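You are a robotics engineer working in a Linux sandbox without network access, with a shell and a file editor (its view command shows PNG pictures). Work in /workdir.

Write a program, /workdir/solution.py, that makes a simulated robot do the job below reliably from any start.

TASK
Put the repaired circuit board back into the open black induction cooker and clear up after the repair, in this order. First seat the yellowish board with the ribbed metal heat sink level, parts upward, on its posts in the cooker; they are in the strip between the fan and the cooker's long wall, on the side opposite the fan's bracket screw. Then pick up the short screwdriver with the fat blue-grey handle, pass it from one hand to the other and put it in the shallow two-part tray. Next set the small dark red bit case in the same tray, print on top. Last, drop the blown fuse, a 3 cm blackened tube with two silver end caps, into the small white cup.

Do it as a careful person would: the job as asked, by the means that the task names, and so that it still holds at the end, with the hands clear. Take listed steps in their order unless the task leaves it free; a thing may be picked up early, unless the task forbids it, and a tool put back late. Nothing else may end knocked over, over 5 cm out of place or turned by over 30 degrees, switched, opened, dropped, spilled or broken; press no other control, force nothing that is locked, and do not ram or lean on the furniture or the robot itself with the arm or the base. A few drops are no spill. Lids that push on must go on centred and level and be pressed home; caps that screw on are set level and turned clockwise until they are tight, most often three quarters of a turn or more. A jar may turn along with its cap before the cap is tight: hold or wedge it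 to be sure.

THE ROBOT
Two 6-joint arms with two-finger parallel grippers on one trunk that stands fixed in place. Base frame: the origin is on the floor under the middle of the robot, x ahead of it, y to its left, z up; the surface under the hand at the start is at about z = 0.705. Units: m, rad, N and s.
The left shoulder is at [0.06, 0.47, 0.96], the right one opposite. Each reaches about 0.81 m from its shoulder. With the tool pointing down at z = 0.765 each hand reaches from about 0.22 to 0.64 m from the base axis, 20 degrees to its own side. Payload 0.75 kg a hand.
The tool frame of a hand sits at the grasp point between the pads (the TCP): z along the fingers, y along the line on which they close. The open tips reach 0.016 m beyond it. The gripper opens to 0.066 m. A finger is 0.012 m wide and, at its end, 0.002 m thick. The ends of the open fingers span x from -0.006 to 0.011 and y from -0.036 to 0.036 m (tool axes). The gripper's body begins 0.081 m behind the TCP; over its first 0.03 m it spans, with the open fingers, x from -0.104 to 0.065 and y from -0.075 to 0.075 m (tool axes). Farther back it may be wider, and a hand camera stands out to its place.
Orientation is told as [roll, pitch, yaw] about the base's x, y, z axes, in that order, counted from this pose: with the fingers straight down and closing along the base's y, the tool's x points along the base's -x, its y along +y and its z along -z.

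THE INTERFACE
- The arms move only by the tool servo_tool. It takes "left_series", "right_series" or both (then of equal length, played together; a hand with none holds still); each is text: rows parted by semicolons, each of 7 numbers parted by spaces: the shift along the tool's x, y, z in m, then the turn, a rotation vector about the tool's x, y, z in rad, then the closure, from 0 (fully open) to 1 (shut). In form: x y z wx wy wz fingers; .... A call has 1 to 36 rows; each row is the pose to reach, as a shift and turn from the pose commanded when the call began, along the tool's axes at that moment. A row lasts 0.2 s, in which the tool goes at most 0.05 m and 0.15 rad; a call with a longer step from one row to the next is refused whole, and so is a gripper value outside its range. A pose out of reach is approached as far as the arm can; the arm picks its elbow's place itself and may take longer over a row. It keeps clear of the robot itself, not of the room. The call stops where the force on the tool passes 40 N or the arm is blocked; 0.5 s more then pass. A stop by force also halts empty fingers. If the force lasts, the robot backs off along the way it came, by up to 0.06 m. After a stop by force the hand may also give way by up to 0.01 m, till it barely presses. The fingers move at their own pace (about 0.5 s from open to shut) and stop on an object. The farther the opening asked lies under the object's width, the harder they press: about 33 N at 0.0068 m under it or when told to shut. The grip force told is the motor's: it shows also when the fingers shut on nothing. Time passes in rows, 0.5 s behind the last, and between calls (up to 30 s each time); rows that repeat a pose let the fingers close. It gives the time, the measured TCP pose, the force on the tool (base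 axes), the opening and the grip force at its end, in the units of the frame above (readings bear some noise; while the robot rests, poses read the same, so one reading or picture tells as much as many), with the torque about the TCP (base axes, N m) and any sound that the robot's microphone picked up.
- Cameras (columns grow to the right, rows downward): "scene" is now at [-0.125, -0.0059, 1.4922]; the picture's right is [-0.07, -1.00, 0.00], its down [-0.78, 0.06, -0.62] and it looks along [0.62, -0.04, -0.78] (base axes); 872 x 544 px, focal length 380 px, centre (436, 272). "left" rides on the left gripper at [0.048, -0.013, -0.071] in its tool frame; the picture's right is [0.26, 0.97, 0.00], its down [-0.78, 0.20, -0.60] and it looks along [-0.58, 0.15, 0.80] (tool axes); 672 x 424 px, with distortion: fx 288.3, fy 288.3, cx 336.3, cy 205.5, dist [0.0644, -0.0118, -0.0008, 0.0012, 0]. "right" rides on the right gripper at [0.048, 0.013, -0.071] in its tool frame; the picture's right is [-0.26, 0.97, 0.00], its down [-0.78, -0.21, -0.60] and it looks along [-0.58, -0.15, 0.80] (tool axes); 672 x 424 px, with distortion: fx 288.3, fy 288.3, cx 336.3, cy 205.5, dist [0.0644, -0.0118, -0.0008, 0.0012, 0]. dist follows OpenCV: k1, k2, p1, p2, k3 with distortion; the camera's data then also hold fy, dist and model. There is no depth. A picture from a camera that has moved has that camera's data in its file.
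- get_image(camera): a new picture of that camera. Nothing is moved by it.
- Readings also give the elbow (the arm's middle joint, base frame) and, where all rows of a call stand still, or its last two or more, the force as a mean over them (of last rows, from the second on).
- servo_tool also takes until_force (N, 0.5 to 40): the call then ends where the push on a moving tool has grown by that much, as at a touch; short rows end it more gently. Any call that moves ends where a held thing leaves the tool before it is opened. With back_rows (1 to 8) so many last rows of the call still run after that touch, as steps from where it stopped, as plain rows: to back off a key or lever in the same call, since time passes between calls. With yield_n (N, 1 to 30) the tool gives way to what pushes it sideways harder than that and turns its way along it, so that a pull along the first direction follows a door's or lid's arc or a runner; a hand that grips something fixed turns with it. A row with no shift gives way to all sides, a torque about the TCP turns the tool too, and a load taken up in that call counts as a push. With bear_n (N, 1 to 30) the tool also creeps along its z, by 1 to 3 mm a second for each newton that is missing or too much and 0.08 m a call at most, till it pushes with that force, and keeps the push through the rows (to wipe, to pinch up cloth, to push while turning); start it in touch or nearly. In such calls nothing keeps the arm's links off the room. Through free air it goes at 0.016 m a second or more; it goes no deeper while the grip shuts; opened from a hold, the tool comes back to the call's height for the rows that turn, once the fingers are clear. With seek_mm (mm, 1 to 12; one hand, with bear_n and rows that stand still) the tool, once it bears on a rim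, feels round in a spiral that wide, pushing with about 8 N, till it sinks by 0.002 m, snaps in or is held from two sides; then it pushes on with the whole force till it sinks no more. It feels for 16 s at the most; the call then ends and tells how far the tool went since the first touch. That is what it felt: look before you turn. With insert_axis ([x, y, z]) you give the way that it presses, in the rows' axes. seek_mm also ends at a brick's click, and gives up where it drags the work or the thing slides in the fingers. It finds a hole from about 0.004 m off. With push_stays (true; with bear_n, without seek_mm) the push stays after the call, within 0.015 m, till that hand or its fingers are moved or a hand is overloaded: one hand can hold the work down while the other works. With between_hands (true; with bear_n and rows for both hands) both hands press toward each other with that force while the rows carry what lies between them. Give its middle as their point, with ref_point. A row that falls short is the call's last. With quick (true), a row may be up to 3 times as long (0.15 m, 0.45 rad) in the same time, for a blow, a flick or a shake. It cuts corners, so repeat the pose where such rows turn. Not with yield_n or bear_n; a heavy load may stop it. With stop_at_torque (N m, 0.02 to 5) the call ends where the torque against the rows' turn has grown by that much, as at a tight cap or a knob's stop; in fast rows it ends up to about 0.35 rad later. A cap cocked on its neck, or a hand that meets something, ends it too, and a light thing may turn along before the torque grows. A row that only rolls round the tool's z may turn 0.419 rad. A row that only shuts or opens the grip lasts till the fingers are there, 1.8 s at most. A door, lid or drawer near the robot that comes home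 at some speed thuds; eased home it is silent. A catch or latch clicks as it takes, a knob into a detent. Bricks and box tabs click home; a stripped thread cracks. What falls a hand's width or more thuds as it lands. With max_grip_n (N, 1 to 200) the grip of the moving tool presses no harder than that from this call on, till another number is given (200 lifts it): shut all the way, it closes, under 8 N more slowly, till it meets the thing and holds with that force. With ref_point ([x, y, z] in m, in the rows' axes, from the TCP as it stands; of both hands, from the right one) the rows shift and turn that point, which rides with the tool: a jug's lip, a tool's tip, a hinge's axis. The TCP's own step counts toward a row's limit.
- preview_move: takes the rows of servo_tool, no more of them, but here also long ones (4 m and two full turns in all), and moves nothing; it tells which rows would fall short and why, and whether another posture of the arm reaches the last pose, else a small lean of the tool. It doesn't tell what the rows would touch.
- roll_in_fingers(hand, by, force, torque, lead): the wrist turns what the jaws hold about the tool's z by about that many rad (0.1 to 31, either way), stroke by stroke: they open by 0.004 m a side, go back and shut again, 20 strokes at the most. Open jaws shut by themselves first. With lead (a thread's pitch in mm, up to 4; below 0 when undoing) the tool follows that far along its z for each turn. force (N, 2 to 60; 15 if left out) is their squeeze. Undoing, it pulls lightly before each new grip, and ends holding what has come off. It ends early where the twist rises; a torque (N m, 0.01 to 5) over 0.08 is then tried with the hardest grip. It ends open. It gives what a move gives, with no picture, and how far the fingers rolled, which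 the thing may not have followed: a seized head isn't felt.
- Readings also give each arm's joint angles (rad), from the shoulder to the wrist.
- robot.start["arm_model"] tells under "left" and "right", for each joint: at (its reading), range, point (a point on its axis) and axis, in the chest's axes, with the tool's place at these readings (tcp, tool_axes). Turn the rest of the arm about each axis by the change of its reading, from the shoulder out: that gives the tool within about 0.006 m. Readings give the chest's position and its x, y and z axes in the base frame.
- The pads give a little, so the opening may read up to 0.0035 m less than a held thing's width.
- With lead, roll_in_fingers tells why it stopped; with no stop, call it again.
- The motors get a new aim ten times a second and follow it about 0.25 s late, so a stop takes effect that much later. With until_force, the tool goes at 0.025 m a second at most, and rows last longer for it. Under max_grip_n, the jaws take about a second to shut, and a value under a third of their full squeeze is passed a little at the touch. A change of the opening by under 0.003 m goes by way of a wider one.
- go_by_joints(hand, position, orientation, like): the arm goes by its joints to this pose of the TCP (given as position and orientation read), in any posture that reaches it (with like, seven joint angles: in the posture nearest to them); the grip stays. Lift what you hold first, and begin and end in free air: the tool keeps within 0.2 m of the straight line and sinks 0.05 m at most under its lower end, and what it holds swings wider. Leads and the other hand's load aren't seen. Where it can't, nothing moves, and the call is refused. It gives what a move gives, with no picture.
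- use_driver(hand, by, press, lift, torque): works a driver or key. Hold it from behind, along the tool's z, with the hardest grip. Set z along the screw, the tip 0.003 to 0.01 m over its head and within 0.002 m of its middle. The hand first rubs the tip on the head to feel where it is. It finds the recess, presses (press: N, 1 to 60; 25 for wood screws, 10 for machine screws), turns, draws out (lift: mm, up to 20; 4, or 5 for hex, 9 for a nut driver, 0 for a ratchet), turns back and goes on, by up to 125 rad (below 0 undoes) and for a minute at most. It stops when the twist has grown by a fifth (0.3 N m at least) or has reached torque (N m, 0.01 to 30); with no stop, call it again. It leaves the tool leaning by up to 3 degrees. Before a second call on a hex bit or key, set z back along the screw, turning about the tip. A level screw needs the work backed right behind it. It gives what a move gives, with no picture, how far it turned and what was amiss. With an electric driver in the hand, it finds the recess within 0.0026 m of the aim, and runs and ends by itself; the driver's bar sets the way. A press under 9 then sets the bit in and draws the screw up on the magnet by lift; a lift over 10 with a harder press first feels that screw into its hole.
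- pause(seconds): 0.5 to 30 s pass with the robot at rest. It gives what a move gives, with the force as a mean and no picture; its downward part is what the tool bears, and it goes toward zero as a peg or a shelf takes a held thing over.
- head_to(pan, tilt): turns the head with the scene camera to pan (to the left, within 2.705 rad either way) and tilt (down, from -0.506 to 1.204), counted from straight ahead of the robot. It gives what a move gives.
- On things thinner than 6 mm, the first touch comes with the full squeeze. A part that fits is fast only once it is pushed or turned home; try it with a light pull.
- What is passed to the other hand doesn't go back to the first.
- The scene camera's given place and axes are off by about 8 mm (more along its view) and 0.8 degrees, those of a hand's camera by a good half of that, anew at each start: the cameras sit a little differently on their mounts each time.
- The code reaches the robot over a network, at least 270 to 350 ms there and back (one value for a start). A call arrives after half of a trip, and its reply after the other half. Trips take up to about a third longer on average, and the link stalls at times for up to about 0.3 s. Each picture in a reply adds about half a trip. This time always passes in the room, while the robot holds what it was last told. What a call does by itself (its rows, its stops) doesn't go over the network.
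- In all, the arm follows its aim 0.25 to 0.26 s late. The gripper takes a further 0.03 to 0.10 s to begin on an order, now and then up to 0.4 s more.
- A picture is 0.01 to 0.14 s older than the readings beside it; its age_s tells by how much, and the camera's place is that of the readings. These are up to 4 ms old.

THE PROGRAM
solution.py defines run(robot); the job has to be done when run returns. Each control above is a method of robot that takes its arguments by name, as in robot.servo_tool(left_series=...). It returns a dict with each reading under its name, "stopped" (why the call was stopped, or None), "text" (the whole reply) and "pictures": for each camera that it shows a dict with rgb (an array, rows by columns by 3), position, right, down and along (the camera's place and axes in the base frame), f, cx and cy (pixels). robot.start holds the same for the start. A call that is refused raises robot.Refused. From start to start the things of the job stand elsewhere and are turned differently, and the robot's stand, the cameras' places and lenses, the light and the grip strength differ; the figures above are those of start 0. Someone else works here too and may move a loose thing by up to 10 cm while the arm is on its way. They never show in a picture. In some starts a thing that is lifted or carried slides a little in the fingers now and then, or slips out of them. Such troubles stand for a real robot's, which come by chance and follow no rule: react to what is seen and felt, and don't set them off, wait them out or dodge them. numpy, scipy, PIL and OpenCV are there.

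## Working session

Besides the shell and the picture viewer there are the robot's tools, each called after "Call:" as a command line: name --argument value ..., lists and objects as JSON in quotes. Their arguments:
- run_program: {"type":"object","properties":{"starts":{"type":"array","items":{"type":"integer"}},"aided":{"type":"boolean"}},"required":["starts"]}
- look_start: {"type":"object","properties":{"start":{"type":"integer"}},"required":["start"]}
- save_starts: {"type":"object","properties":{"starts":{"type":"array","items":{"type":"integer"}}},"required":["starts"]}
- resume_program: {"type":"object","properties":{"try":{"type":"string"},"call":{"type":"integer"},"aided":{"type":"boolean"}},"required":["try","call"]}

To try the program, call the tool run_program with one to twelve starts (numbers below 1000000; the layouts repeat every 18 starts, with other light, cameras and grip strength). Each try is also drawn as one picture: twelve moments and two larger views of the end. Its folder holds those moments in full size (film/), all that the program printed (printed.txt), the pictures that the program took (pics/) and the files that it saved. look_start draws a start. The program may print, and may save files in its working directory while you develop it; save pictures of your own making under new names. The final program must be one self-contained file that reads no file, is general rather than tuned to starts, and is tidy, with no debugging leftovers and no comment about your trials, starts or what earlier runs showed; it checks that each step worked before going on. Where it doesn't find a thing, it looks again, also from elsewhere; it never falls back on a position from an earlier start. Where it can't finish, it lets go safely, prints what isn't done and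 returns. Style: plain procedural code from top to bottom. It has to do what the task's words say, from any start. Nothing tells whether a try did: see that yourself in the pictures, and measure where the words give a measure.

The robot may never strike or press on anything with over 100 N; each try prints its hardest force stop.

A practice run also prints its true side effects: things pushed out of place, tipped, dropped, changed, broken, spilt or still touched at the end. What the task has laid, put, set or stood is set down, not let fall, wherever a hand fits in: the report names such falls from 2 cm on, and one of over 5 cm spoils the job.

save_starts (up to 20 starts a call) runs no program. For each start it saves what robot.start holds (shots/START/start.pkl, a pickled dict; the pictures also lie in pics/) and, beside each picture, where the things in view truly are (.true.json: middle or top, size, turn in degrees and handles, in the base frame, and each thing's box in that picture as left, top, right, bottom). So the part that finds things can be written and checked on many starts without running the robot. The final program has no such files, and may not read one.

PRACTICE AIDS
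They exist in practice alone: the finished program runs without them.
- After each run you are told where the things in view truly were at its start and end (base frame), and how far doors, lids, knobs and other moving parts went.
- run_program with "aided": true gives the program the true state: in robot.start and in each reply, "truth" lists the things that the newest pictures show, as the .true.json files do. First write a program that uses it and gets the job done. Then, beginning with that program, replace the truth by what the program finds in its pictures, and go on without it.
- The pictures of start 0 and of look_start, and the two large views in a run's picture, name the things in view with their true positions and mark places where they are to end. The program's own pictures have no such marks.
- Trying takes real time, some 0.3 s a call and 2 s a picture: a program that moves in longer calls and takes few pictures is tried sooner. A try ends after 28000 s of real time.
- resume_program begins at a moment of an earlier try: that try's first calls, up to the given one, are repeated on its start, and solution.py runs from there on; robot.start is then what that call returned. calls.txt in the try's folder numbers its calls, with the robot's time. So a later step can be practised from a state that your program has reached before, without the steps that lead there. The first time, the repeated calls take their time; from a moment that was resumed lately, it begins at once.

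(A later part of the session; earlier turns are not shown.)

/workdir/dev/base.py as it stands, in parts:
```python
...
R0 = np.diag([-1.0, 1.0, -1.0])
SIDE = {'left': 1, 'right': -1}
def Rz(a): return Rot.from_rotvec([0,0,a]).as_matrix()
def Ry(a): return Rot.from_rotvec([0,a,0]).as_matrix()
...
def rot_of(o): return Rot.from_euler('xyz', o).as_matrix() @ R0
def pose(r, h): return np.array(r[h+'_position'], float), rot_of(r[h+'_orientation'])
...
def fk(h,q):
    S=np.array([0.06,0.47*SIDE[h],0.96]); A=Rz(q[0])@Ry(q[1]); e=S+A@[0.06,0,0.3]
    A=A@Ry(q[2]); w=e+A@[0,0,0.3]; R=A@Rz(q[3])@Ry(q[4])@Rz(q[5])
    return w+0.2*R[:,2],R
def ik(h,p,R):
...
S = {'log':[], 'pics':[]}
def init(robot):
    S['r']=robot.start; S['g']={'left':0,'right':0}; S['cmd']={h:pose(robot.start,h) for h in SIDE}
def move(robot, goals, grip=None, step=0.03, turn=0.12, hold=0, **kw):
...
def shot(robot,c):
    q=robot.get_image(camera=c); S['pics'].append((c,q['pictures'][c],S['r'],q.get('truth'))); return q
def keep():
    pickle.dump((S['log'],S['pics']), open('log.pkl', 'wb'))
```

```bash
cd /workdir; cat > dev/t2.py <<'E'
exec(open('dev/base.py').read())
import sys
np.set_printoptions(precision=1,suppress=True,linewidth=200,floatmode='fixed',formatter={'float':lambda v:'%6.1f'%v})
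log,_=pickle.load(open(sys.argv[1]+'/log.pkl','rb'))
for h in SIDE:
    prev=None
    for c,r in log:
        qc=ik(h,*c[h]); q=ik(h,*pose(r,h))
        if prev is None: prev=qc
        print(h[0],'%5.1f'%r['time'],1000*(qc-prev),1000*(q-qc),1000*(pose(r,h)[0]-c[h][0]),np.array(r[h+'_ft_force']))
        prev=qc
E
python3 dev/t2.py runs/003_start2
```

```text
l   2.1 [   0.0    0.0    0.0    0.0    0.0    0.0] [  -0.2   22.3  -12.9    0.5    9.0   -1.3] [   1.5   -1.2   -4.2] [  12.9  -11.7    1.3]
l   4.3 [ -63.4  403.1 -243.0  113.2 -337.7  170.8] [   4.8  -14.9   11.2  -12.7    7.5    5.4] [  -2.7    3.1    3.3] [ -11.1   10.8    1.8]
l   6.0 [   0.0    0.0    0.0    0.0    0.0    0.0] [   2.9  -13.7    8.2   -9.0    7.7    4.2] [  -2.2    2.2    3.7] [  -9.8   10.4    2.4]
l   7.7 [   0.0    0.0    0.0    0.0    0.0    0.0] [   2.3  -13.5    7.4   -7.6    6.6    2.8] [  -1.9    1.8    3.9] [  -8.7    8.4    2.6]
l   9.4 [   0.0    0.0    0.0    0.0    0.0    0.0] [   0.9  -13.3    7.2   -6.0    4.8    0.4] [  -1.9    1.2    3.9] [  -8.2    7.4    3.4]
l  11.1 [   0.0    0.0    0.0    0.0    0.0    0.0] [   0.9  -12.5    5.8   -6.0    5.4    0.4] [  -1.7    1.0    3.9] [  -6.8    6.8    2.7]
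l  12.2 [   8.0    8.0   -8.0    8.0    8.0    8.0] [  -1.6  -14.4   11.4   -7.8   -3.7    2.3] [  -2.7   -0.3    3.5] [ -12.2   11.1    2.1]
l  13.3 [   8.0    8.0   -8.0    8.0    8.0    8.0] [  -2.4  -15.3   12.7   -6.7   -4.9   -4.5] [  -2.9   -0.4    3.6] [ -12.7   11.4    0.1]
l  14.4 [   8.0    8.0   -8.0    8.0    8.0    8.0] [   0.8  -11.5    7.9  -13.2   -3.7    7.6] [  -1.9   -0.6    3.1] [ -12.5   10.9    0.9]
l  15.5 [   8.0    8.0   -8.0    8.0    8.0    8.0] [   1.3  -14.1   11.5  -12.5   -7.4    2.4] [  -1.9   -0.3    3.3] [ -14.2   11.8   -0.3]
l  16.6 [   8.0    8.0   -8.0    8.0    8.0    8.0] [  -0.7  -12.2    7.6  -14.5   -2.5    5.9] [  -2.5   -1.3    3.4] [ -14.2   11.5    1.0]
l  17.7 [   8.0    8.0   -8.0    8.0    8.0    8.0] [  -0.4   -9.3    3.8  -13.0    0.3    2.6] [  -1.8   -1.4    3.1] [ -13.4   11.4    0.6]
l  18.8 [   8.0    8.0   -8.0    8.0    8.0    8.0] [  -1.8   -9.3    3.4  -11.1    2.2    5.4] [  -2.1   -1.5    3.2] [ -13.3   10.2    1.4]
l  19.9 [   8.0    8.0   -8.0    8.0    8.0    8.0] [  -1.8  -10.5    8.0  -12.7   -4.5    3.1] [  -2.5   -1.8    2.5] [ -15.3   11.2    0.7]
l  21.2 [  -8.0   -8.0    8.0   -8.0   -8.0   -8.0] [  -0.2   -0.8   -3.7   -3.8    6.7    2.6] [  -0.3   -0.4    1.2] [  -8.3    8.0    0.3]
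l  22.3 [  -8.0   -8.0    8.0   -8.0   -8.0   -8.0] [   2.8    6.9  -11.5   -6.7    7.8   10.0] [   1.5   -0.7   -0.3] [   8.0   -5.1    2.7]
l  23.5 [  -8.0   -8.0    8.0   -8.0   -8.0   -8.0] [   2.7   13.6   -9.8   -6.9    6.1    5.3] [   0.6   -0.1   -4.0] [   9.7   -8.2    0.7]
l  24.7 [  -8.0   -8.0    8.0   -8.0   -8.0   -8.0] [   0.4   23.3  -10.1    0.3    7.0    2.7] [  -0.1    0.5   -8.4] [  12.4  -10.8   -1.2]
l  25.8 [  -8.0   -8.0    8.0   -8.0   -8.0   -8.0] [   1.1   29.0   -1.5   -0.5   -1.4   -2.4] [  -1.6    2.0  -13.3] [  15.8  -13.9   -4.6]
l  27.0 [  -8.0   -8.0    8.0   -8.0   -8.0   -8.0] [   0.5   34.2   -9.7   -3.4    6.7    4.4] [  -1.4    1.0  -13.7] [  14.8  -10.8   -5.2]
l  28.0 [  -8.0   -8.0    8.0   -8.0   -8.0   -8.0] [   1.0   34.8  -14.1   -2.7   10.2    8.7] [  -0.5    0.7  -12.8] [  15.3  -12.2   -5.3]
l  29.1 [  -8.0   -8.0    8.0   -8.0   -8.0   -8.0] [   2.2   29.4   -4.4   -1.9    0.9    0.4] [  -0.8    1.8  -12.7] [  15.1  -12.3   -4.0]
l  30.2 [  -8.0   -8.0    8.0   -8.0   -8.0   -8.0] [   2.6   33.7  -11.9   -2.3   10.9    2.7] [  -0.5    1.8  -12.9] [  13.5  -11.7   -6.0]
l  31.3 [  -8.0   -8.0    8.0   -8.0   -8.0   -8.0] [   2.0   29.1   -3.2   -0.6   -0.8    4.2] [  -0.7    1.8  -12.8] [  15.7  -13.7   -4.2]
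l  32.4 [  -8.0   -8.0    8.0   -8.0   -8.0   -8.0] [   3.9   27.9   -5.2   -1.7    3.8    2.6] [  -0.2    2.4  -11.8] [  14.6  -13.0   -5.0]
l  33.5 [  -8.0   -8.0    8.0   -8.0   -8.0   -8.0] [   3.4   29.8   -8.0   -0.8    9.4    6.0] [  -0.3    2.6  -12.0] [  14.2  -14.2   -3.7]
l  34.6 [  -8.0   -8.0    8.0   -8.0   -8.0   -8.0] [   3.6   30.9   -9.7   -4.7    8.5    8.6] [  -0.2    1.7  -12.1] [  13.6  -13.2   -3.5]
l  35.8 [  -8.0   -8.0    8.0   -8.0   -8.0   -8.0] [   5.3   28.6   -8.0   -4.6    4.6    9.3] [   0.7    2.0  -11.3] [  14.0  -12.3   -3.5]
l  36.9 [  -8.0   -8.0    8.0   -8.0   -8.0   -8.0] [   4.3   30.4  -10.9   -4.2    6.5    5.1] [   0.8    1.3  -11.3] [  13.6  -13.2   -4.3]
l  38.1 [  -8.0   -8.0    8.0   -8.0   -8.0   -8.0] [   1.5   30.8  -12.2    0.8   10.5    2.9] [   0.2    1.1  -11.3] [  13.2  -14.6   -4.4]
l  39.4 [   8.0    8.0   -8.0    8.0    8.0    8.0] [  -0.4   21.9   -2.9   -9.2   -0.7    0.4] [  -1.7   -0.4   -9.4] [  10.3  -12.7   -2.0]
l  40.5 [   8.0    8.0   -8.0    8.0    8.0    8.0] [  -2.9   14.0    4.5   -3.5   -4.1   -0.7] [  -2.8    0.2   -7.8] [  -1.7    1.3   -6.6]
l  41.6 [   8.0    8.0   -8.0    8.0    8.0    8.0] [  -2.5    5.7    6.4   -3.8   -1.4   -5.5] [  -3.0    0.5   -4.6] [  -7.6    6.3   -4.9]
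l  42.8 [   8.0    8.0   -8.0    8.0    8.0    8.0] [  -0.2   -2.7    6.0   -9.3   -1.6    2.4] [  -2.1    0.1   -0.5] [ -10.3    9.6   -2.3]
l  44.2 [   8.0    8.0   -8.0    8.0    8.0    8.0] [   0.4  -10.6    6.5  -10.8   -0.5    7.7] [  -1.9   -0.2    3.0] [ -11.3    9.7    0.1]
l  45.2 [   8.0    8.0   -8.0    8.0    8.0    8.0] [  -0.8  -12.8    9.2   -8.2   -2.9    2.2] [  -2.2   -0.2    3.3] [ -12.7   11.1    0.6]
l  46.3 [   8.0    8.0   -8.0    8.0    8.0    8.0] [  -3.1  -10.5    5.0   -4.6    3.4   -3.0] [  -2.5   -0.6    3.3] [ -12.4   11.3   -0.2]
l  47.4 [   8.0    8.0   -8.0    8.0    8.0    8.0] [  -2.5  -14.3   10.2   -5.9   -2.9   -5.2] [  -2.6   -0.5    3.8] [ -13.0   10.7    2.0]
l  48.5 [  13.7  -23.0  -45.9  -48.3   31.3   41.3] [  -1.5   10.1    7.2   -1.2    4.8    0.8] [  -3.6    2.1   -7.3] [  -6.6    4.3   -4.5]
l  49.6 [   0.0    0.0    0.0    0.0    0.0    0.0] [  -0.9   10.2    5.4   -3.2    3.3    0.8] [  -3.0    1.5   -6.8] [   3.9   -2.8   -1.6]
l  51.6 [  -3.0   46.0   50.3   91.9    0.3  -91.0] [   2.0  -12.8   -8.8  -15.4    3.5   10.7] [   1.7   -3.4    8.1] [   1.6   -2.8    5.1]
l  52.6 [  25.1  -69.6   18.6  -75.9    4.7   53.9] [  -3.9   33.2  -10.3    1.1    0.2   -3.1] [  -0.7   -1.6  -12.4] [  12.7  -12.6   -5.0]
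l  54.5 [ -55.8   38.9  -70.1   -5.1  -19.3   10.6] [   3.4   -7.8    4.2   -5.8    9.4    1.1] [  -1.3    2.4    2.0] [  -9.1    9.5    1.0]
l  55.6 [   0.0    0.0    0.0    0.0    0.0    0.0] [   3.1   -7.6    3.6   -6.6    3.8    3.6] [  -0.6    1.3    2.3] [  -7.1    7.0    2.6]
l  57.0 [  31.6   -3.9   96.9   85.7    1.5    0.3] [   0.4   -3.3   -7.1   -8.7    0.9    5.7] [   1.2   -2.6    3.3] [   3.3   -3.7    2.5]
l  59.0 [   7.3    0.5  -86.2  -25.9  -16.0  -34.0] [  -1.6   -2.9   10.1   -3.1    5.1    4.9] [  -3.8    1.9   -2.0] [ -10.4    8.8   -0.4]
l  60.2 [ -20.3   50.1   79.9  -36.4    4.6    1.2] [   3.0  -15.3   -5.8   -3.4   -0.7   -1.2] [   3.6   -2.2    8.5] [   2.3   -2.1    5.4]
l  61.3 [   0.0    0.0    0.0    0.0    0.0    0.0] [   3.2  -12.8   -5.4   -3.6    0.8   -1.0] [   3.1   -1.6    7.2] [   2.0   -2.0    5.6]
l  63.6 [  10.8  -55.2  -54.2   53.2  -34.4   30.1] [  -1.6   29.4    5.4   -8.3   11.0    1.6] [  -6.3    3.3  -16.4] [  -0.1   -0.5   -7.6]
l  64.8 [ -51.0   49.5   39.5  -65.1   64.9  -56.5] [   4.1  -14.2   -5.6   -2.4   -6.9    6.6] [   4.6   -2.6    8.1] [   1.5   -0.4    4.3]
l  67.0 [  25.2  -68.2  -33.7   55.7  -64.6   -0.7] [  -4.6   32.5    1.2   -6.0   12.6    0.6] [  -6.1    1.9  -16.7] [   3.8   -4.9   -6.6]
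l  68.1 [   0.0    0.0    0.0    0.0    0.0    0.0] [  -3.0   27.6    1.2   -7.9    7.4    2.9] [  -4.8    1.2  -14.2] [   6.1   -7.0   -5.7]
l  69.2 [   6.8    4.8  -36.0  -21.6    6.8   62.0] [  -4.3   23.0    8.4    0.8    2.1   -8.1] [  -4.9    1.9  -14.1] [  -1.3    2.3   -7.4]
l  71.3 [ -20.5   74.4   27.4  -47.5   33.0   25.5] [   2.9  -11.2  -12.0   -2.0   -0.1   -2.2] [   4.6   -3.1    8.7] [   2.5   -1.7    4.8]
l  72.4 [  24.1    1.2   13.5   32.0   -0.9    6.8] [  -2.5  -11.4   -8.9  -11.8    0.4   -0.9] [   1.2   -5.2    7.7] [   3.0   -3.1    4.9]
l  73.5 [   0.0    0.0    0.0    0.0    0.0    0.0] [  -0.6  -11.1   -7.3  -10.0    1.3    1.6] [   1.4   -3.8    7.1] [   1.5   -2.5    4.6]
l  75.2 [  50.9  -49.5   25.8    7.2   -9.1  -20.9] [  -2.9   32.0   -9.7   -7.2    6.1    4.7] [  -2.5   -0.9  -12.4] [  11.3  -10.9   -7.1]
l  76.3 [ -53.4   27.4   -4.7   43.5  -41.4   -5.7] [   2.8    3.6   -3.8   -9.5    9.7    4.8] [  -0.7    0.9   -1.1] [   1.4   -0.3    1.6]
l  77.8 [  51.3   23.3  -69.6   -6.8   86.6   22.8] [  -2.7  -15.7   16.4   -4.7  -10.8   -1.3] [  -2.8   -0.5    3.0] [ -14.0   10.4   -1.1]
l  78.9 [   0.0    0.0    0.0    0.0    0.0    0.0] [  -1.9  -15.8   15.7   -4.9  -10.2   -0.3] [  -2.5   -0.3    3.2] [ -13.8   10.5    1.4]
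l  80.2 [ -77.9    0.5   87.5   -4.1  -50.1  -72.5] [   3.3   -8.5  -11.6    1.3    6.0   -2.0] [   4.2   -1.6    6.9] [   3.0   -1.8    5.3]
l  81.9 [  65.3   -4.9  -62.4  -28.3   -3.7   69.9] [  -0.8   -2.4    6.9   -6.8    7.0    3.6] [  -3.6    1.4   -1.2] [ -11.1    7.4   -1.0]
l  83.2 [ -76.1  -19.2   34.8  -51.1   27.6  -91.5] [   4.8   16.3   -1.8   -1.0   -8.9    6.4] [   1.7    1.1   -6.8] [  10.2   -9.8   -3.5]
l  84.2 [   0.0    0.0    0.0    0.0    0.0    0.0] [   3.9   16.6   -2.2   -1.9   -7.0    4.0] [   1.1    0.9   -6.9] [   9.6   -9.8   -4.9]
l  85.9 [  71.7  -21.9   31.5    3.8   12.2    5.1] [  -0.9   25.1   -1.4   -6.9   -6.1    4.6] [  -2.0   -0.3  -10.9] [  13.8  -12.4   -6.2]
l  87.0 [ -41.4   -8.2    3.7   49.6  -58.2   17.5] [   3.1   27.0   -5.7   -8.1    7.8   -6.9] [  -1.7    2.1  -11.2] [  10.9  -11.2   -5.1]
l  88.9 [  54.4  -20.4  -84.2  -27.4   32.7   31.2] [  -1.3   27.5   15.9   -6.5   -9.7    5.1] [  -5.5    2.5  -17.9] [  -1.9    0.2  -10.1]
l  90.0 [   0.0    0.0    0.0    0.0    0.0    0.0] [  -0.4   25.1   15.8   -6.1  -10.4    5.9] [  -4.9    2.6  -16.7] [  -0.9    0.3   -8.9]
l  91.2 [  -7.8   33.5   16.4   12.5   23.2    7.2] [   5.2   -8.2   -0.1  -13.8  -10.2    6.7] [   2.2   -1.6    4.1] [   5.0   -4.1    2.8]
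l  92.7 [  14.9  -19.1   26.4   18.1    3.0  -48.1] [  -3.2   10.5   -2.0   -7.0   -3.0    2.3] [  -1.5   -2.2   -4.3] [   9.6   -8.2   -2.9]
l  94.0 [ -55.3   54.1  -51.0   22.9  -43.3   68.4] [   4.4  -19.0   18.4   -6.7   -1.2    0.5] [  -2.4    3.8    3.6] [ -11.9   11.9    1.6]
l  95.1 [   0.0    0.0    0.0    0.0    0.0    0.0] [   3.5  -17.8   13.9   -6.1   -0.9    3.4] [  -1.6    2.6    4.4] [ -11.0   11.2    0.9]
l  96.8 [ -39.7  -54.5    3.6  -17.0  -14.2  -12.7] [   4.6   29.8    5.1   -5.5    9.4    4.2] [  -3.3    5.6  -16.8] [   1.3    0.2   -8.4]
l  98.1 [  93.4  -23.8   78.6  -59.3   10.7  -27.3] [  -2.0   27.6  -11.1   -4.1    2.2    8.8] [  -0.5   -1.6   -9.8] [  14.7  -12.1   -5.7]
l  99.9 [ -45.5   85.0   -8.9   24.9  -11.1   43.3] [   7.0  -13.6    2.1   -9.6    7.0    9.3] [   0.8    1.8    5.5] [  -6.6    8.0    3.7]
l 101.0 [   0.0    0.0    0.0    0.0    0.0    0.0] [   7.2  -13.9    3.6  -11.1    2.9   12.4] [   0.9    1.5    5.3] [  -6.8    6.0    4.4]
l 102.7 [  39.2  -46.6  -43.1   68.6    4.6  -68.0] [   1.1   30.0    6.0  -11.8   -0.3   12.8] [  -4.8    2.5  -16.4] [  -1.9    0.6  -10.5]
l 104.4 [  -0.1   30.2   32.4   -3.7   61.0   56.6] [   1.2   -1.3   -3.8   -4.0   -6.6   -1.4] [   1.9   -2.0    1.7] [   3.7   -1.9    0.3]
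r   2.1 [   0.0    0.0    0.0    0.0    0.0    0.0] [  -2.0   14.8   -2.2   -4.6   -1.3   -2.2] [   1.6   -0.5   -4.0] [  10.6    9.6    1.2]
r   4.3 [  23.3  236.4   66.9 -173.1 -460.6  -55.4] [  -1.0  -15.3   -6.2   -2.4    7.6    5.1] [   2.3    1.1    7.1] [   2.3    0.4    6.6]
r   6.0 [   0.0    0.0    0.0    0.0    0.0    0.0] [   0.6  -14.6   -5.8   -7.6    8.1    6.8] [   2.2    0.9    6.8] [   1.8   -0.6    6.6]
r   7.7 [   0.0    0.0    0.0    0.0    0.0    0.0] [   0.3  -14.7   -4.5   -6.7    7.7    6.0] [   1.9    0.6    6.5] [   0.9   -1.0    6.4]
r   9.4 [   0.0    0.0    0.0    0.0    0.0    0.0] [   0.5  -14.7   -3.3   -7.0    6.5    6.6] [   1.7    0.5    6.2] [  -0.2   -0.8    5.5]
r  11.1 [   0.0    0.0    0.0    0.0    0.0    0.0] [   0.8  -14.8   -2.2   -7.3    5.6    7.1] [   1.5    0.4    6.0] [  -0.2   -1.8    5.3]
r  12.2 [   8.0    8.0   -8.0    8.0    8.0    8.0] [  -3.7  -17.8    5.5   -8.0   -2.6   -1.3] [   1.8   -1.5    5.3] [  -1.8   -3.3    4.6]
r  13.3 [   8.0    8.0   -8.0    8.0    8.0    8.0] [  -4.0  -16.6   13.1   -8.0  -10.3    2.1] [   0.8   -2.5    3.1] [  -8.0  -10.0   -0.5]
r  14.4 [   8.0    8.0   -8.0    8.0    8.0    8.0] [  -5.5  -16.4   13.6   -5.7   -9.2   -5.1] [   0.7   -3.1    2.8] [  -7.7  -11.3   -0.4]
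r  15.5 [   8.0    8.0   -8.0    8.0    8.0    8.0] [  -4.8  -16.5   13.0   -6.0   -9.2   -0.3] [   0.7   -2.8    3.0] [  -8.6  -10.9    0.7]
r  16.6 [   8.0    8.0   -8.0    8.0    8.0    8.0] [  -4.9  -19.0   12.4   -5.2   -5.7   -5.2] [   0.6   -2.9    4.1] [  -8.1  -10.8   -1.0]
r  17.7 [   8.0    8.0   -8.0    8.0    8.0    8.0] [  -3.2  -19.7   14.6   -9.3   -8.5    0.6] [   0.5   -2.9    3.9] [  -8.7  -11.0    0.5]
r  18.8 [   8.0    8.0   -8.0    8.0    8.0    8.0] [  -2.3  -15.1   11.6  -10.2   -9.2    5.5] [   0.9   -2.1    3.0] [  -8.4  -11.1   -1.0]
r  19.9 [   8.0    8.0   -8.0    8.0    8.0    8.0] [  -3.7  -19.2   13.2  -10.0   -4.8   -0.0] [   0.7   -3.3    4.0] [  -8.1  -10.7   -0.2]
r  21.2 [  -8.0   -8.0    8.0   -8.0   -8.0   -8.0] [   3.6   -9.7    2.9   -9.2    5.1    8.4] [  -0.6   -0.7    2.9] [  -3.6   -3.2    1.3]
r  22.3 [  -8.0   -8.0    8.0   -8.0   -8.0   -8.0] [   4.3   -1.6   -4.3   -0.6    6.1    3.8] [  -0.6    1.5    1.6] [   5.4    8.0    2.3]
r  23.5 [  -8.0   -8.0    8.0   -8.0   -8.0   -8.0] [   6.7    6.0   -5.0   -8.2    4.7   13.2] [  -0.6    1.3   -0.9] [   7.8    9.8   -1.5]
r  24.7 [  -8.0   -8.0    8.0   -8.0   -8.0   -8.0] [   0.9   14.0   -6.6   -1.4    3.6   -1.9] [   0.2    0.3   -3.6] [   8.9   11.2   -3.7]
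r  25.8 [  -8.0   -8.0    8.0   -8.0   -8.0   -8.0] [   0.4   19.5   -8.9    0.7    5.0    6.3] [   0.2    0.4   -5.1] [   9.1   11.8   -3.3]
r  27.0 [  -8.0   -8.0    8.0   -8.0   -8.0   -8.0] [   2.8   21.5  -14.1    1.8   13.9    1.8] [  -0.3    1.1   -4.7] [   9.7   11.3   -3.8]
r  28.0 [  -8.0   -8.0    8.0   -8.0   -8.0   -8.0] [   1.4   15.1   -6.5    1.8    3.7    0.7] [  -0.3    0.6   -4.0] [  10.6   12.8   -3.5]
r  29.1 [  -8.0   -8.0    8.0   -8.0   -8.0   -8.0] [   4.3   17.0   -9.1   -2.2    6.1    5.7] [  -0.3    1.3   -4.0] [   8.7   12.1   -3.1]
r  30.2 [  -8.0   -8.0    8.0   -8.0   -8.0   -8.0] [   7.1   15.1   -5.7   -5.1    5.2    8.3] [  -1.3    1.2   -4.1] [   9.4   11.3   -4.2]
r  31.3 [  -8.0   -8.0    8.0   -8.0   -8.0   -8.0] [   4.5   18.9  -11.6    0.2   11.6    3.9] [  -0.6    1.3   -4.2] [  10.4   11.2   -3.5]
r  32.4 [  -8.0   -8.0    8.0   -8.0   -8.0   -8.0] [   6.4   18.4   -9.9   -5.8    7.4   10.9] [  -0.4    1.6   -4.2] [   9.4   11.7   -4.4]
r  33.5 [  -8.0   -8.0    8.0   -8.0   -8.0   -8.0] [   0.5   16.0   -8.6    6.8    7.1   -3.0] [  -0.4    0.8   -3.9] [   9.3   11.5   -3.1]
r  34.6 [  -8.0   -8.0    8.0   -8.0   -8.0   -8.0] [   3.1   17.1  -10.1    4.7    6.5    0.7] [  -0.3    1.8   -3.8] [  10.7   11.4   -3.0]
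r  35.8 [  -8.0   -8.0    8.0   -8.0   -8.0   -8.0] [   1.4   14.2   -6.4    2.6    2.9    0.7] [  -0.1    0.9   -3.6] [  10.9   11.7   -3.6]
r  36.9 [  -8.0   -8.0    8.0   -8.0   -8.0   -8.0] [   2.9   15.0   -3.8    2.2   -1.8    2.8] [  -0.6    1.3   -4.4] [  10.0   12.1   -2.5]
r  38.1 [  -8.0   -8.0    8.0   -8.0   -8.0   -8.0] [   1.3   16.9  -10.1    4.9    8.2   -1.6] [   0.0    1.0   -3.8] [   8.9    9.5   -3.4]
r  39.4 [   8.0    8.0   -8.0    8.0    8.0    8.0] [  -1.2    5.6    1.6   -4.6   -1.6    5.7] [   0.1   -1.2   -2.3] [   1.4   -0.3   -4.6]
r  40.5 [   8.0    8.0   -8.0    8.0    8.0    8.0] [  -1.3   -3.2    9.1   -5.5   -0.0   -0.7] [  -1.5   -3.0   -1.2] [  -5.0   -5.9   -4.5]
r  41.6 [   8.0    8.0   -8.0    8.0    8.0    8.0] [  -1.3   -9.8   14.7   -6.2   -7.6    2.0] [  -1.6   -2.9   -0.0] [  -6.2   -7.2   -2.9]
r  42.8 [   8.0    8.0   -8.0    8.0    8.0    8.0] [  -1.1  -14.2    5.7   -5.9    4.1    1.4] [  -0.3   -2.0    3.6] [  -8.7  -10.1   -1.2]
r  44.2 [   8.0    8.0   -8.0    8.0    8.0    8.0] [  -0.0  -16.3   11.9   -5.0   -3.8    6.4] [  -1.2   -1.9    3.0] [  -6.8   -9.5    1.0]
r  45.2 [   8.0    8.0   -8.0    8.0    8.0    8.0] [  -3.7  -20.3   15.2   -5.8   -7.1   -2.0] [  -0.4   -3.1    3.7] [  -8.9  -10.4   -0.3]
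r  46.3 [   8.0    8.0   -8.0    8.0    8.0    8.0] [  -1.8  -20.0   15.0   -9.9   -6.9    2.6] [  -0.4   -2.9    3.7] [  -8.3  -10.8   -0.3]
r  47.4 [   8.0    8.0   -8.0    8.0    8.0    8.0] [  -0.5  -16.1   12.4  -12.6   -6.0    9.6] [  -0.1   -2.5    3.0] [  -9.5  -10.2   -0.6]
r  48.5 [  13.7  -23.0  -45.9  -48.3   31.3   41.3] [  -4.1    6.3   15.4   -1.4   -3.5    2.0] [  -2.7   -5.3   -6.6] [  -1.9   -3.5   -8.7]
r  49.6 [   0.0    0.0    0.0    0.0    0.0    0.0] [  -0.9    7.2   12.1   -7.3   -2.4    7.1] [  -2.2   -4.2   -5.9] [  -0.8   -2.8   -8.4]
r  51.6 [  -3.0   46.0   50.3   91.9    0.3  -91.0] [   2.6  -15.3   -8.3   -4.8   -1.3    4.9] [   3.3    4.1    7.6] [   0.9    3.3    4.2]
r  52.6 [  25.1  -69.6   18.6  -75.9    4.7   53.9] [  -3.1   19.0   -9.3    1.0   -0.8    1.3] [   2.0    0.8   -4.3] [   9.8    8.5   -4.2]
r  54.5 [ -55.8   38.9  -70.1   -5.1  -19.3   10.6] [   4.5  -16.5    9.8   -1.5    6.2   -2.7] [  -3.3   -1.4    3.4] [ -10.2   -8.8   -0.2]
r  55.6 [   0.0    0.0    0.0    0.0    0.0    0.0] [   4.3  -12.4    4.9   -1.8    7.4   -0.9] [  -2.3   -0.6    3.2] [ -10.1   -7.8    0.2]
r  57.0 [  31.6   -3.9   96.9   85.7    1.5    0.3] [   1.6   -7.6   -3.1   -6.4    6.1    3.1] [   1.0    0.4    3.3] [   5.8    5.4    1.1]
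r  59.0 [   7.3    0.5  -86.2  -25.9  -16.0  -34.0] [  -4.3   -9.5   10.4    2.4    4.8    1.7] [  -1.7   -4.0    0.5] [  -6.8   -8.8   -0.3]
r  60.2 [ -20.3   50.1   79.9  -36.4    4.6    1.2] [   1.1  -12.1   -6.7   -2.5   -4.9    0.9] [   3.5    3.9    5.9] [   2.3    3.2    4.8]
r  61.3 [   0.0    0.0    0.0    0.0    0.0    0.0] [  -0.8   -8.8   -6.0   -2.6   -4.0   -0.5] [   3.4    2.8    4.6] [   1.8    2.3    6.7]
r  63.6 [  10.8  -55.2  -54.2   53.2  -34.4   30.1] [   0.2   15.6    9.1   -8.2    4.9    6.7] [  -3.2   -5.0   -8.4] [  -1.0   -1.4   -8.7]
r  64.8 [ -51.0   49.5   39.5  -65.1   64.9  -56.5] [   5.7  -15.1   -7.7   -1.5   -6.7    8.0] [   3.2    5.8    7.2] [   0.4    2.3    4.1]
r  67.0 [  25.2  -68.2  -33.7   55.7  -64.6   -0.7] [  -0.0   16.3   12.0   -8.5    1.9    3.3] [  -3.6   -5.3   -9.4] [  -0.6   -1.1   -8.3]
r  68.1 [   0.0    0.0    0.0    0.0    0.0    0.0] [   0.6   16.0   10.6  -10.4    2.1    5.2] [  -3.2   -4.9   -8.9] [   0.7    0.1   -7.7]
r  69.2 [   6.8    4.8  -36.0  -21.6    6.8   62.0] [  -4.0   10.9   10.5    0.2   -5.5   -1.7] [  -1.7   -3.7   -7.1] [  -2.3   -4.6   -8.0]
r  71.3 [ -20.5   74.4   27.4  -47.5   33.0   25.5] [   4.3  -10.6  -10.0   -2.8   -0.6   -1.7] [   3.0    4.7    6.5] [  -0.6    0.3    3.6]
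r  72.4 [  24.1    1.2   13.5   32.0   -0.9    6.8] [  -2.4  -10.8   -7.7   -7.8   -1.6    1.9] [   4.6    2.1    6.0] [   2.6    1.1    5.6]
r  73.5 [   0.0    0.0    0.0    0.0    0.0    0.0] [  -1.8  -10.4   -5.6   -6.3   -2.6    1.6] [   3.8    1.9    5.3] [   2.8    1.2    6.5]
r  75.2 [  50.9  -49.5   25.8    7.2   -9.1  -20.9] [  -0.8   16.0   -5.6   -9.6    2.0   11.9] [   1.3   -0.9   -4.2] [   9.0    8.3   -6.1]
r  76.3 [ -53.4   27.4   -4.7   43.5  -41.4   -5.7] [   2.0  -12.2    1.4   -1.0    9.4    0.2] [  -1.0   -0.4    3.8] [  -7.1   -5.0    3.0]
r  77.8 [  51.3   23.3  -69.6   -6.8   86.6   22.8] [  -1.0  -12.7   10.2   -3.4   -4.2    4.2] [  -0.6   -1.8    2.2] [  -8.2  -11.7   -0.3]
r  78.9 [   0.0    0.0    0.0    0.0    0.0    0.0] [  -0.1  -12.5    9.2   -4.5   -4.0    5.7] [  -0.5   -1.4    2.4] [  -7.8  -11.3    0.0]
r  80.2 [ -77.9    0.5   87.5   -4.1  -50.1  -72.5] [   2.6  -11.9   -3.3   -2.1    1.5    9.0] [   1.5    2.3    4.9] [   3.8    5.2    4.8]
r  81.9 [  65.3   -4.9  -62.4  -28.3   -3.7   69.9] [  -0.5   -7.3   11.1   -9.4    4.7   10.4] [  -1.8   -4.3   -0.1] [  -6.2   -7.5   -0.5]
r  83.2 [ -76.1  -19.2   34.8  -51.1   27.6  -91.5] [   2.3   11.3   -6.1    5.1   -2.1    4.4] [   0.0    2.2   -2.6] [   9.0    9.0   -2.8]
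r  84.2 [   0.0    0.0    0.0    0.0    0.0    0.0] [   2.5   11.0   -5.2    2.9   -1.8    4.4] [  -0.1    1.8   -2.7] [   7.7    9.2   -3.6]
r  85.9 [  71.7  -21.9   31.5    3.8   12.2    5.1] [  -3.1   14.4   -4.2   -3.8   -3.0    5.1] [   1.5   -0.5   -3.9] [  10.2    9.5   -5.2]
r  87.0 [ -41.4   -8.2    3.7   49.6  -58.2   17.5] [   5.4   17.1   -4.2  -15.6    4.3    9.0] [  -0.4   -0.7   -4.9] [   9.1    9.0   -4.9]
r  88.9 [  54.4  -20.4  -84.2  -27.4   32.7   31.2] [  -1.2   15.9   13.6   -3.0   -4.7    6.9] [  -3.1   -4.6   -9.6] [  -0.5   -0.9  -10.3]
r  90.0 [   0.0    0.0    0.0    0.0    0.0    0.0] [  -2.1   15.2   11.7   -0.0   -3.6    3.5] [  -2.8   -4.2   -8.9] [   0.2   -1.4   -9.8]
r  91.2 [  -7.8   33.5   16.4   12.5   23.2    7.2] [   3.6  -17.0   -3.8   -6.7   -4.3   -1.1] [   2.3    3.4    7.6] [   0.3    1.9    3.8]
r  92.7 [  14.9  -19.1   26.4   18.1    3.0  -48.1] [  -3.7    4.2   -7.2   -2.1   -2.4    6.3] [   3.0    1.1    0.4] [   5.4    5.9   -0.5]
r  94.0 [ -55.3   54.1  -51.0   22.9  -43.3   68.4] [   0.6  -11.3    8.8   -1.5    4.9   -9.5] [  -2.2   -2.3    1.8] [  -9.2   -8.2    1.8]
r  95.1 [   0.0    0.0    0.0    0.0    0.0    0.0] [   0.2  -10.7    8.1   -4.4   -0.4    0.9] [  -1.0   -1.7    2.0] [  -7.5   -7.1    2.7]
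r  96.8 [ -39.7  -54.5    3.6  -17.0  -14.2  -12.7] [   5.5   15.4    2.9   -3.1    2.5    2.1] [  -3.1   -0.7   -6.8] [   7.1    7.7   -4.5]
r  98.1 [  93.4  -23.8   78.6  -59.3   10.7  -27.3] [  -3.3   18.5  -12.0   -1.7    2.5   10.4] [   2.6    0.8   -3.5] [   9.9   10.9   -5.3]
r  99.9 [ -45.5   85.0   -8.9   24.9  -11.1   43.3] [  -0.7  -18.9    3.5   -1.2    1.3  -10.1] [   0.7    0.1    5.9] [  -2.7   -2.7    4.9]
r 101.0 [   0.0    0.0    0.0    0.0    0.0    0.0] [  -0.9  -18.6    4.0   -1.3    0.5  -10.1] [   0.7    0.0    5.7] [  -3.1   -1.4    5.0]
r 102.7 [  39.2  -46.6  -43.1   68.6    4.6  -68.0] [  -5.4   12.5    7.7   -4.8    5.3    1.3] [  -1.5   -5.8   -6.8] [  -1.0   -2.0   -9.9]
r 104.4 [  -0.1   30.2   32.4   -3.7   61.0   56.6] [  -0.9  -14.4   -4.2   -7.1   -1.6    9.4] [   3.4    2.0    6.2] [  -0.9   -1.9    3.3]
```

```bash
cd /workdir; cat >> dev/base.py <<'E'
LAG={h:np.array([[-3,-15,-8,-9,-6,-2],[4,20,11,0,8,8]])*1e-3 for h in SIDE}
def goto(robot,h,p,R,tol=0.0015,tries=3,**kw):
    qt=ik(h,p,R)
    for k in range(tries):
        q=ik(h,*pose(S['r'],h)); qc=ik(h,*S['cmd'][h]); d=qt-q
        c=np.where(d>0.0015,qt-LAG[h][0],np.where(d<-0.0015,qt-LAG[h][1],qc))
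        r=move(robot,{h:fk(h,c)},**kw); q2=ik(h,*pose(r,h))
        for j in range(6):
            if abs(q2[j]-q[j])>0.003:
                s=0 if q2[j]>q[j] else 1
                LAG[h][s,j]+=0.7*(q2[j]-c[j]-LAG[h][s,j])
        e=pose(r,h)[0]-p
        if np.linalg.norm(e)<tol: break
    print(h,'goto',k+1,np.round(1000*e,1))
def down(yaw,tilt,head=None):
    head=yaw if head is None else head
    return Rz(head)@Ry(-tilt)@Rz(yaw-head)@R0
E
cat dev/base.py > solution.py; cat >> solution.py <<'E'
def run(robot):
    init(robot)
    robot.head_to(pan=0,tilt=0.95)
    move(robot, {'left': ([0.30,0.35,0.95], rot_of([0,0,0])), 'right': ([0.27,-0.33,0.93], rot_of([0,0,0]))})
    shot(robot,'scene')
    # fingers
    goto(robot,'right',[0.33,-0.2,0.80],down(0,0.1))
    for g in (0,0.25,0.5,0.75,1,0):
        move(robot,{'right':S['cmd']['right']},grip=g,hold=4); shot(robot,'right')
    for p,y,t in [([0.38,-0.08,0.87],0,0),([0.40,-0.02,0.92],0.3,0.1),([0.45,-0.04,0.86],0.7,0.25),([0.44,-0.05,0.82],-0.45,0.2),([0.46,-0.03,0.80],0.3,0.3),([0.45,-0.08,0.80],1.1,0.3),([0.47,-0.12,0.79],1.5,0.5),([0.40,-0.03,0.79],-0.4,0.5),([0.43,-0.1,0.84],2.0,0.1),([0.36,0.05,0.87],0.9,0.3),([0.36,0.0,0.84],0.3,0.2)]:
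        goto(robot,'right',p,down(y,t,0.7 if t<0.45 else y),tries=2); shot(robot,'right')
    goto(robot,'right',[0.30,-0.25,0.9],down(0,0),tries=1)
    for p,y,t in [([0.42,0.2,0.92],0,0),([0.45,0.15,0.95],-0.5,-0.1),([0.45,0.1,0.88],-0.8,0),([0.48,0.06,0.84],-1.2,0.2),([0.49,0.08,0.80],-1.57,0.3),([0.50,0.08,0.81],-2.0,0.2),([0.52,0.12,0.81],-0.5,0.1),([0.5,0.16,0.83],0,0),([0.42,0.17,0.80],0,0),([0.42,0.2,0.77],0,0),([0.42,0.19,0.79],-1.57,0),([0.42,0.19,0.79],1.2,0),([0.36,0.12,0.84],0.2,-0.2),([0.58,0.2,0.83],-0.4,0.3),([0.4,0.25,0.9],-1.0,0.2)]:
        goto(robot,'left',p,down(y,t,-0.7),tries=2); shot(robot,'left')
    goto(robot,'left',[0.35,0.25,0.92],down(0,0.5),tries=1)
    for g in (0,0.25,0.5,0.75,1,0):
        move(robot,{'left':S['cmd']['left']},grip=g,hold=4); shot(robot,'left')
    keep()
E
```

```text
(no output)
```

Call:
run_program --starts '[2]' --aided true

```text
start 2: the program ran to its end; ended at 149 s after 103 calls; force stops 0; side effects: none; picture: runs/004_start2/film.png
truly, at the start (base frame, m): cooker circuit board middle [0.496, -0.029, 0.756], turned -116.0 degrees; cooker's board posts top [0.541, 0.015, 0.715], turned -88.0 degrees; stubby screwdriver middle [0.422, 0.218, 0.717], turned -90.0 degrees; sorting tray middle [0.519, -0.234, 0.716], turned 1.0 degrees; dark red bit case middle [0.329, -0.165, 0.713], turned 8.0 degrees; blackened fuse middle [0.43, 0.139, 0.716], turned -90.0 degrees; parts washing cup middle [0.64, 0.19, 0.73], turned -90.0 degrees; lamp shade middle [0.655, -0.242, 1.047], turned to -0.0 degrees (shut -25.0, open 25.0); red tester lead middle [0.477, -0.311, 0.733]; black tester lead middle [0.461, -0.323, 0.731]; red-tipped tester probe middle [0.388, -0.123, 0.716],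 turned 3.0 degrees; fan motor middle [0.339, -0.32, 0.726], turned -70.0 degrees; black-tipped tester probe middle [0.386, -0.11, 0.716], turned 3.0 degrees; flat steel bar middle [0.362, -0.122, 0.708], turned -178.0 degrees; round steel tube middle [0.493, -0.344, 0.716], turned -2.0 degrees; fan bracket screw middle [0.367, 0.023, 0.729], turned -88.0 degrees
truly, at the end (base frame, m): cooker circuit board middle [0.484, -0.051, 0.752], turned -129.0 degrees; cooker's board posts top [0.541, 0.015, 0.715], turned -88.0 degrees; stubby screwdriver middle [0.422, 0.218, 0.717], turned -90.0 degrees; sorting tray middle [0.519, -0.234, 0.716], turned 1.0 degrees; dark red bit case middle [0.329, -0.165, 0.713], turned 8.0 degrees; blackened fuse middle [0.43, 0.139, 0.716], turned -90.0 degrees; parts washing cup middle [0.64, 0.19, 0.73], turned -90.0 degrees; fan motor middle [0.339, -0.32, 0.726], turned -70.0 degrees; cooker mains cord middle [0.342, 0.37, 0.752]; stiff wire offcut middle [0.366, 0.375, 0.755], turned -5.0 degrees; stiff wire offcut middle [0.379, 0.379, 0.757], turned 53.0 degrees; relay middle [0.362, 0.365, 0.74], turned -103.0 degrees; red meter probe middle [0.369, 0.305, 0.71], turned 176.0 degrees; capacitor middle [0.392, 0.365, 0.737], turned 105.0 degrees; black meter probe middle [0.374, 0.313, 0.71], turned 174.0 degrees; stiff wire offcut middle [0.361, 0.393, 0.747], turned 128.0 degrees
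truly, parts that move: lamp shade turns from -25 (shut) to 25 (open) degrees: -0 at the start, -0 to -0 on the way, -0 at the end; cooker fan rotor turns from 0 (shut) to 360 (open) degrees: -0 at the start, -0 to -0 on the way, 0 at the end; torch switch slides from 0 (shut) to 5 (open) mm: 0 at the start, 0 to 0 on the way, 0 at the end; digital multimeter dial turns from 0 (shut) to 135 (open) degrees: -0 at the start, -0 to -0 on the way, -0 at the end; small fan rotor turns from 0 (shut) to 360 (open) degrees: 0 at the start, 0 to 0 on the way, 0 at the end
right goto 1 [0.2 0.  0.6]
right goto 2 [0.2 0.7 0.4]
right goto 2 [0.7 2.2 3.7]
right goto 1 [ 0.  -0.4 -0.7]
right goto 2 [-0.7 -0.4 -4.3]
right goto 2 [ 0.6  0.5 -0.3]
right goto 2 [-2.1 -3.  -3.6]
right goto 2 [2.7 0.6 4.3]
right goto 2 [-0.3 -0.6 -2.2]
right goto 2 [-1.9 -1.9 -2.1]
right goto 2 [-0.1  1.5 -1.4]
right goto 2 [-0.2 -0.7 -5.9]
right goto 1 [3.3 3.5 5.3]
left goto 2 [ 0.2 -0.5  0.1]
left goto 1 [-0.2  0.1 -1.3]
left goto 2 [ 0.6  0.5 -2.4]
left goto 2 [-1.7  1.1 -3.8]
left goto 2 [-0.6  0.4 -2.5]
left goto 2 [ 0.5  0.4 -0.9]
left goto 1 [0.5 0.6 1.2]
left goto 2 [ 3.8 -1.3  2.7]
left goto 2 [-1.7  1.2 -2.4]
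left goto 1 [ 0.2 -0.9  0.4]
left goto 2 [ 1.5 -2.   3.9]
left goto 2 [-0.3 -0.2  0.6]
left goto 1 [1.  0.3 0.9]
left goto 2 [ 0.9 -1.  -0.3]
left goto 2 [-1.9  0.   0.9]
left goto 1 [-0.5 -0.1 -7.5]
```

```bash
cd /workdir; cat > dev/mont.py <<'E'
import pickle,cv2,numpy as np,sys
log,pics=pickle.load(open(sys.argv[1]+'/log.pkl','rb'))
idx=eval(sys.argv[2]); sc=float(sys.argv[3]); cols=int(sys.argv[4])
ims=[]
for i in idx:
    im=cv2.resize(pics[i][1]['rgb'][:,:,::-1],(int(672*sc),int(424*sc)),interpolation=cv2.INTER_CUBIC if sc>1 else cv2.INTER_AREA)
    cv2.putText(im,str(i),(5,25),0,0.9,(0,255,255),2); ims.append(im)
    b=[t for t in pics[i][3] or [] if t['name']=='cooker circuit board']
    print(i,pics[i][0],b and (b[0]['centre'],b[0]['yaw'],b[0]['tilt']))
while len(ims)%cols: ims.append(0*ims[0])
cv2.imwrite('dev/v.png',np.vstack([np.hstack(ims[i:i+cols]) for i in range(0,len(ims),cols)]))
E
python3 dev/mont.py runs/004_start2 "range(1,21)" 0.7 4; cp dev/v.png dev/v2.png;  python3 dev/mont.py runs/004_start2 "range(21,39)" 0.7 4
```

```text
1 right ([0.496, -0.029, 0.756], -116.0, 0)
2 right ([0.496, -0.029, 0.756], -116.0, 0)
3 right ([0.496, -0.029, 0.756], -116.0, 0)
4 right ([0.496, -0.029, 0.756], -116.0, 0)
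5 right ([0.496, -0.029, 0.756], -116.0, 0)
6 right ([0.496, -0.029, 0.756], -116.0, 0)
7 right ([0.496, -0.029, 0.756], -116.0, 0)
8 right ([0.496, -0.029, 0.756], -116.0, 0)
9 right ([0.496, -0.029, 0.756], -116.0, 0)
10 right ([0.496, -0.029, 0.756], -116.0, 0)
11 right ([0.496, -0.029, 0.756], -116.0, 0)
12 right ([0.497, -0.048, 0.756], -112.0, 0)
13 right ([0.498, -0.053, 0.763], -104.0, 8)
14 right ([0.479, -0.051, 0.752], -134.0, 6)
15 right ([0.484, -0.051, 0.752], -129.0, 6)
16 right ([0.484, -0.051, 0.752], -129.0, 6)
17 right ([0.484, -0.051, 0.752], -129.0, 6)
18 left ([0.484, -0.051, 0.752], -129.0, 6)
19 left ([0.484, -0.051, 0.752], -129.0, 6)
20 left ([0.484, -0.051, 0.752], -129.0, 6)
21 left ([0.484, -0.051, 0.752], -129.0, 6)
22 left ([0.484, -0.051, 0.752], -129.0, 6)
23 left ([0.484, -0.051, 0.752], -129.0, 6)
24 left ([0.484, -0.051, 0.752], -129.0, 6)
25 left ([0.484, -0.051, 0.752], -129.0, 6)
26 left ([0.484, -0.051, 0.752], -129.0, 6)
27 left ([0.484, -0.051, 0.752], -129.0, 6)
28 left ([0.484, -0.051, 0.752], -129.0, 6)
29 left ([0.484, -0.051, 0.752], -129.0, 6)
30 left ([0.484, -0.051, 0.752], -129.0, 6)
31 left ([0.484, -0.051, 0.752], -129.0, 6)
32 left ([0.484, -0.051, 0.752], -129.0, 6)
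33 left ([0.484, -0.051, 0.752], -129.0, 6)
34 left ([0.484, -0.051, 0.752], -129.0, 6)
35 left ([0.484, -0.051, 0.752], -129.0, 6)
36 left ([0.484, -0.051, 0.752], -129.0, 6)
37 left ([0.484, -0.051, 0.752], -129.0, 6)
38 left ([0.484, -0.051, 0.752], -129.0, 6)
```

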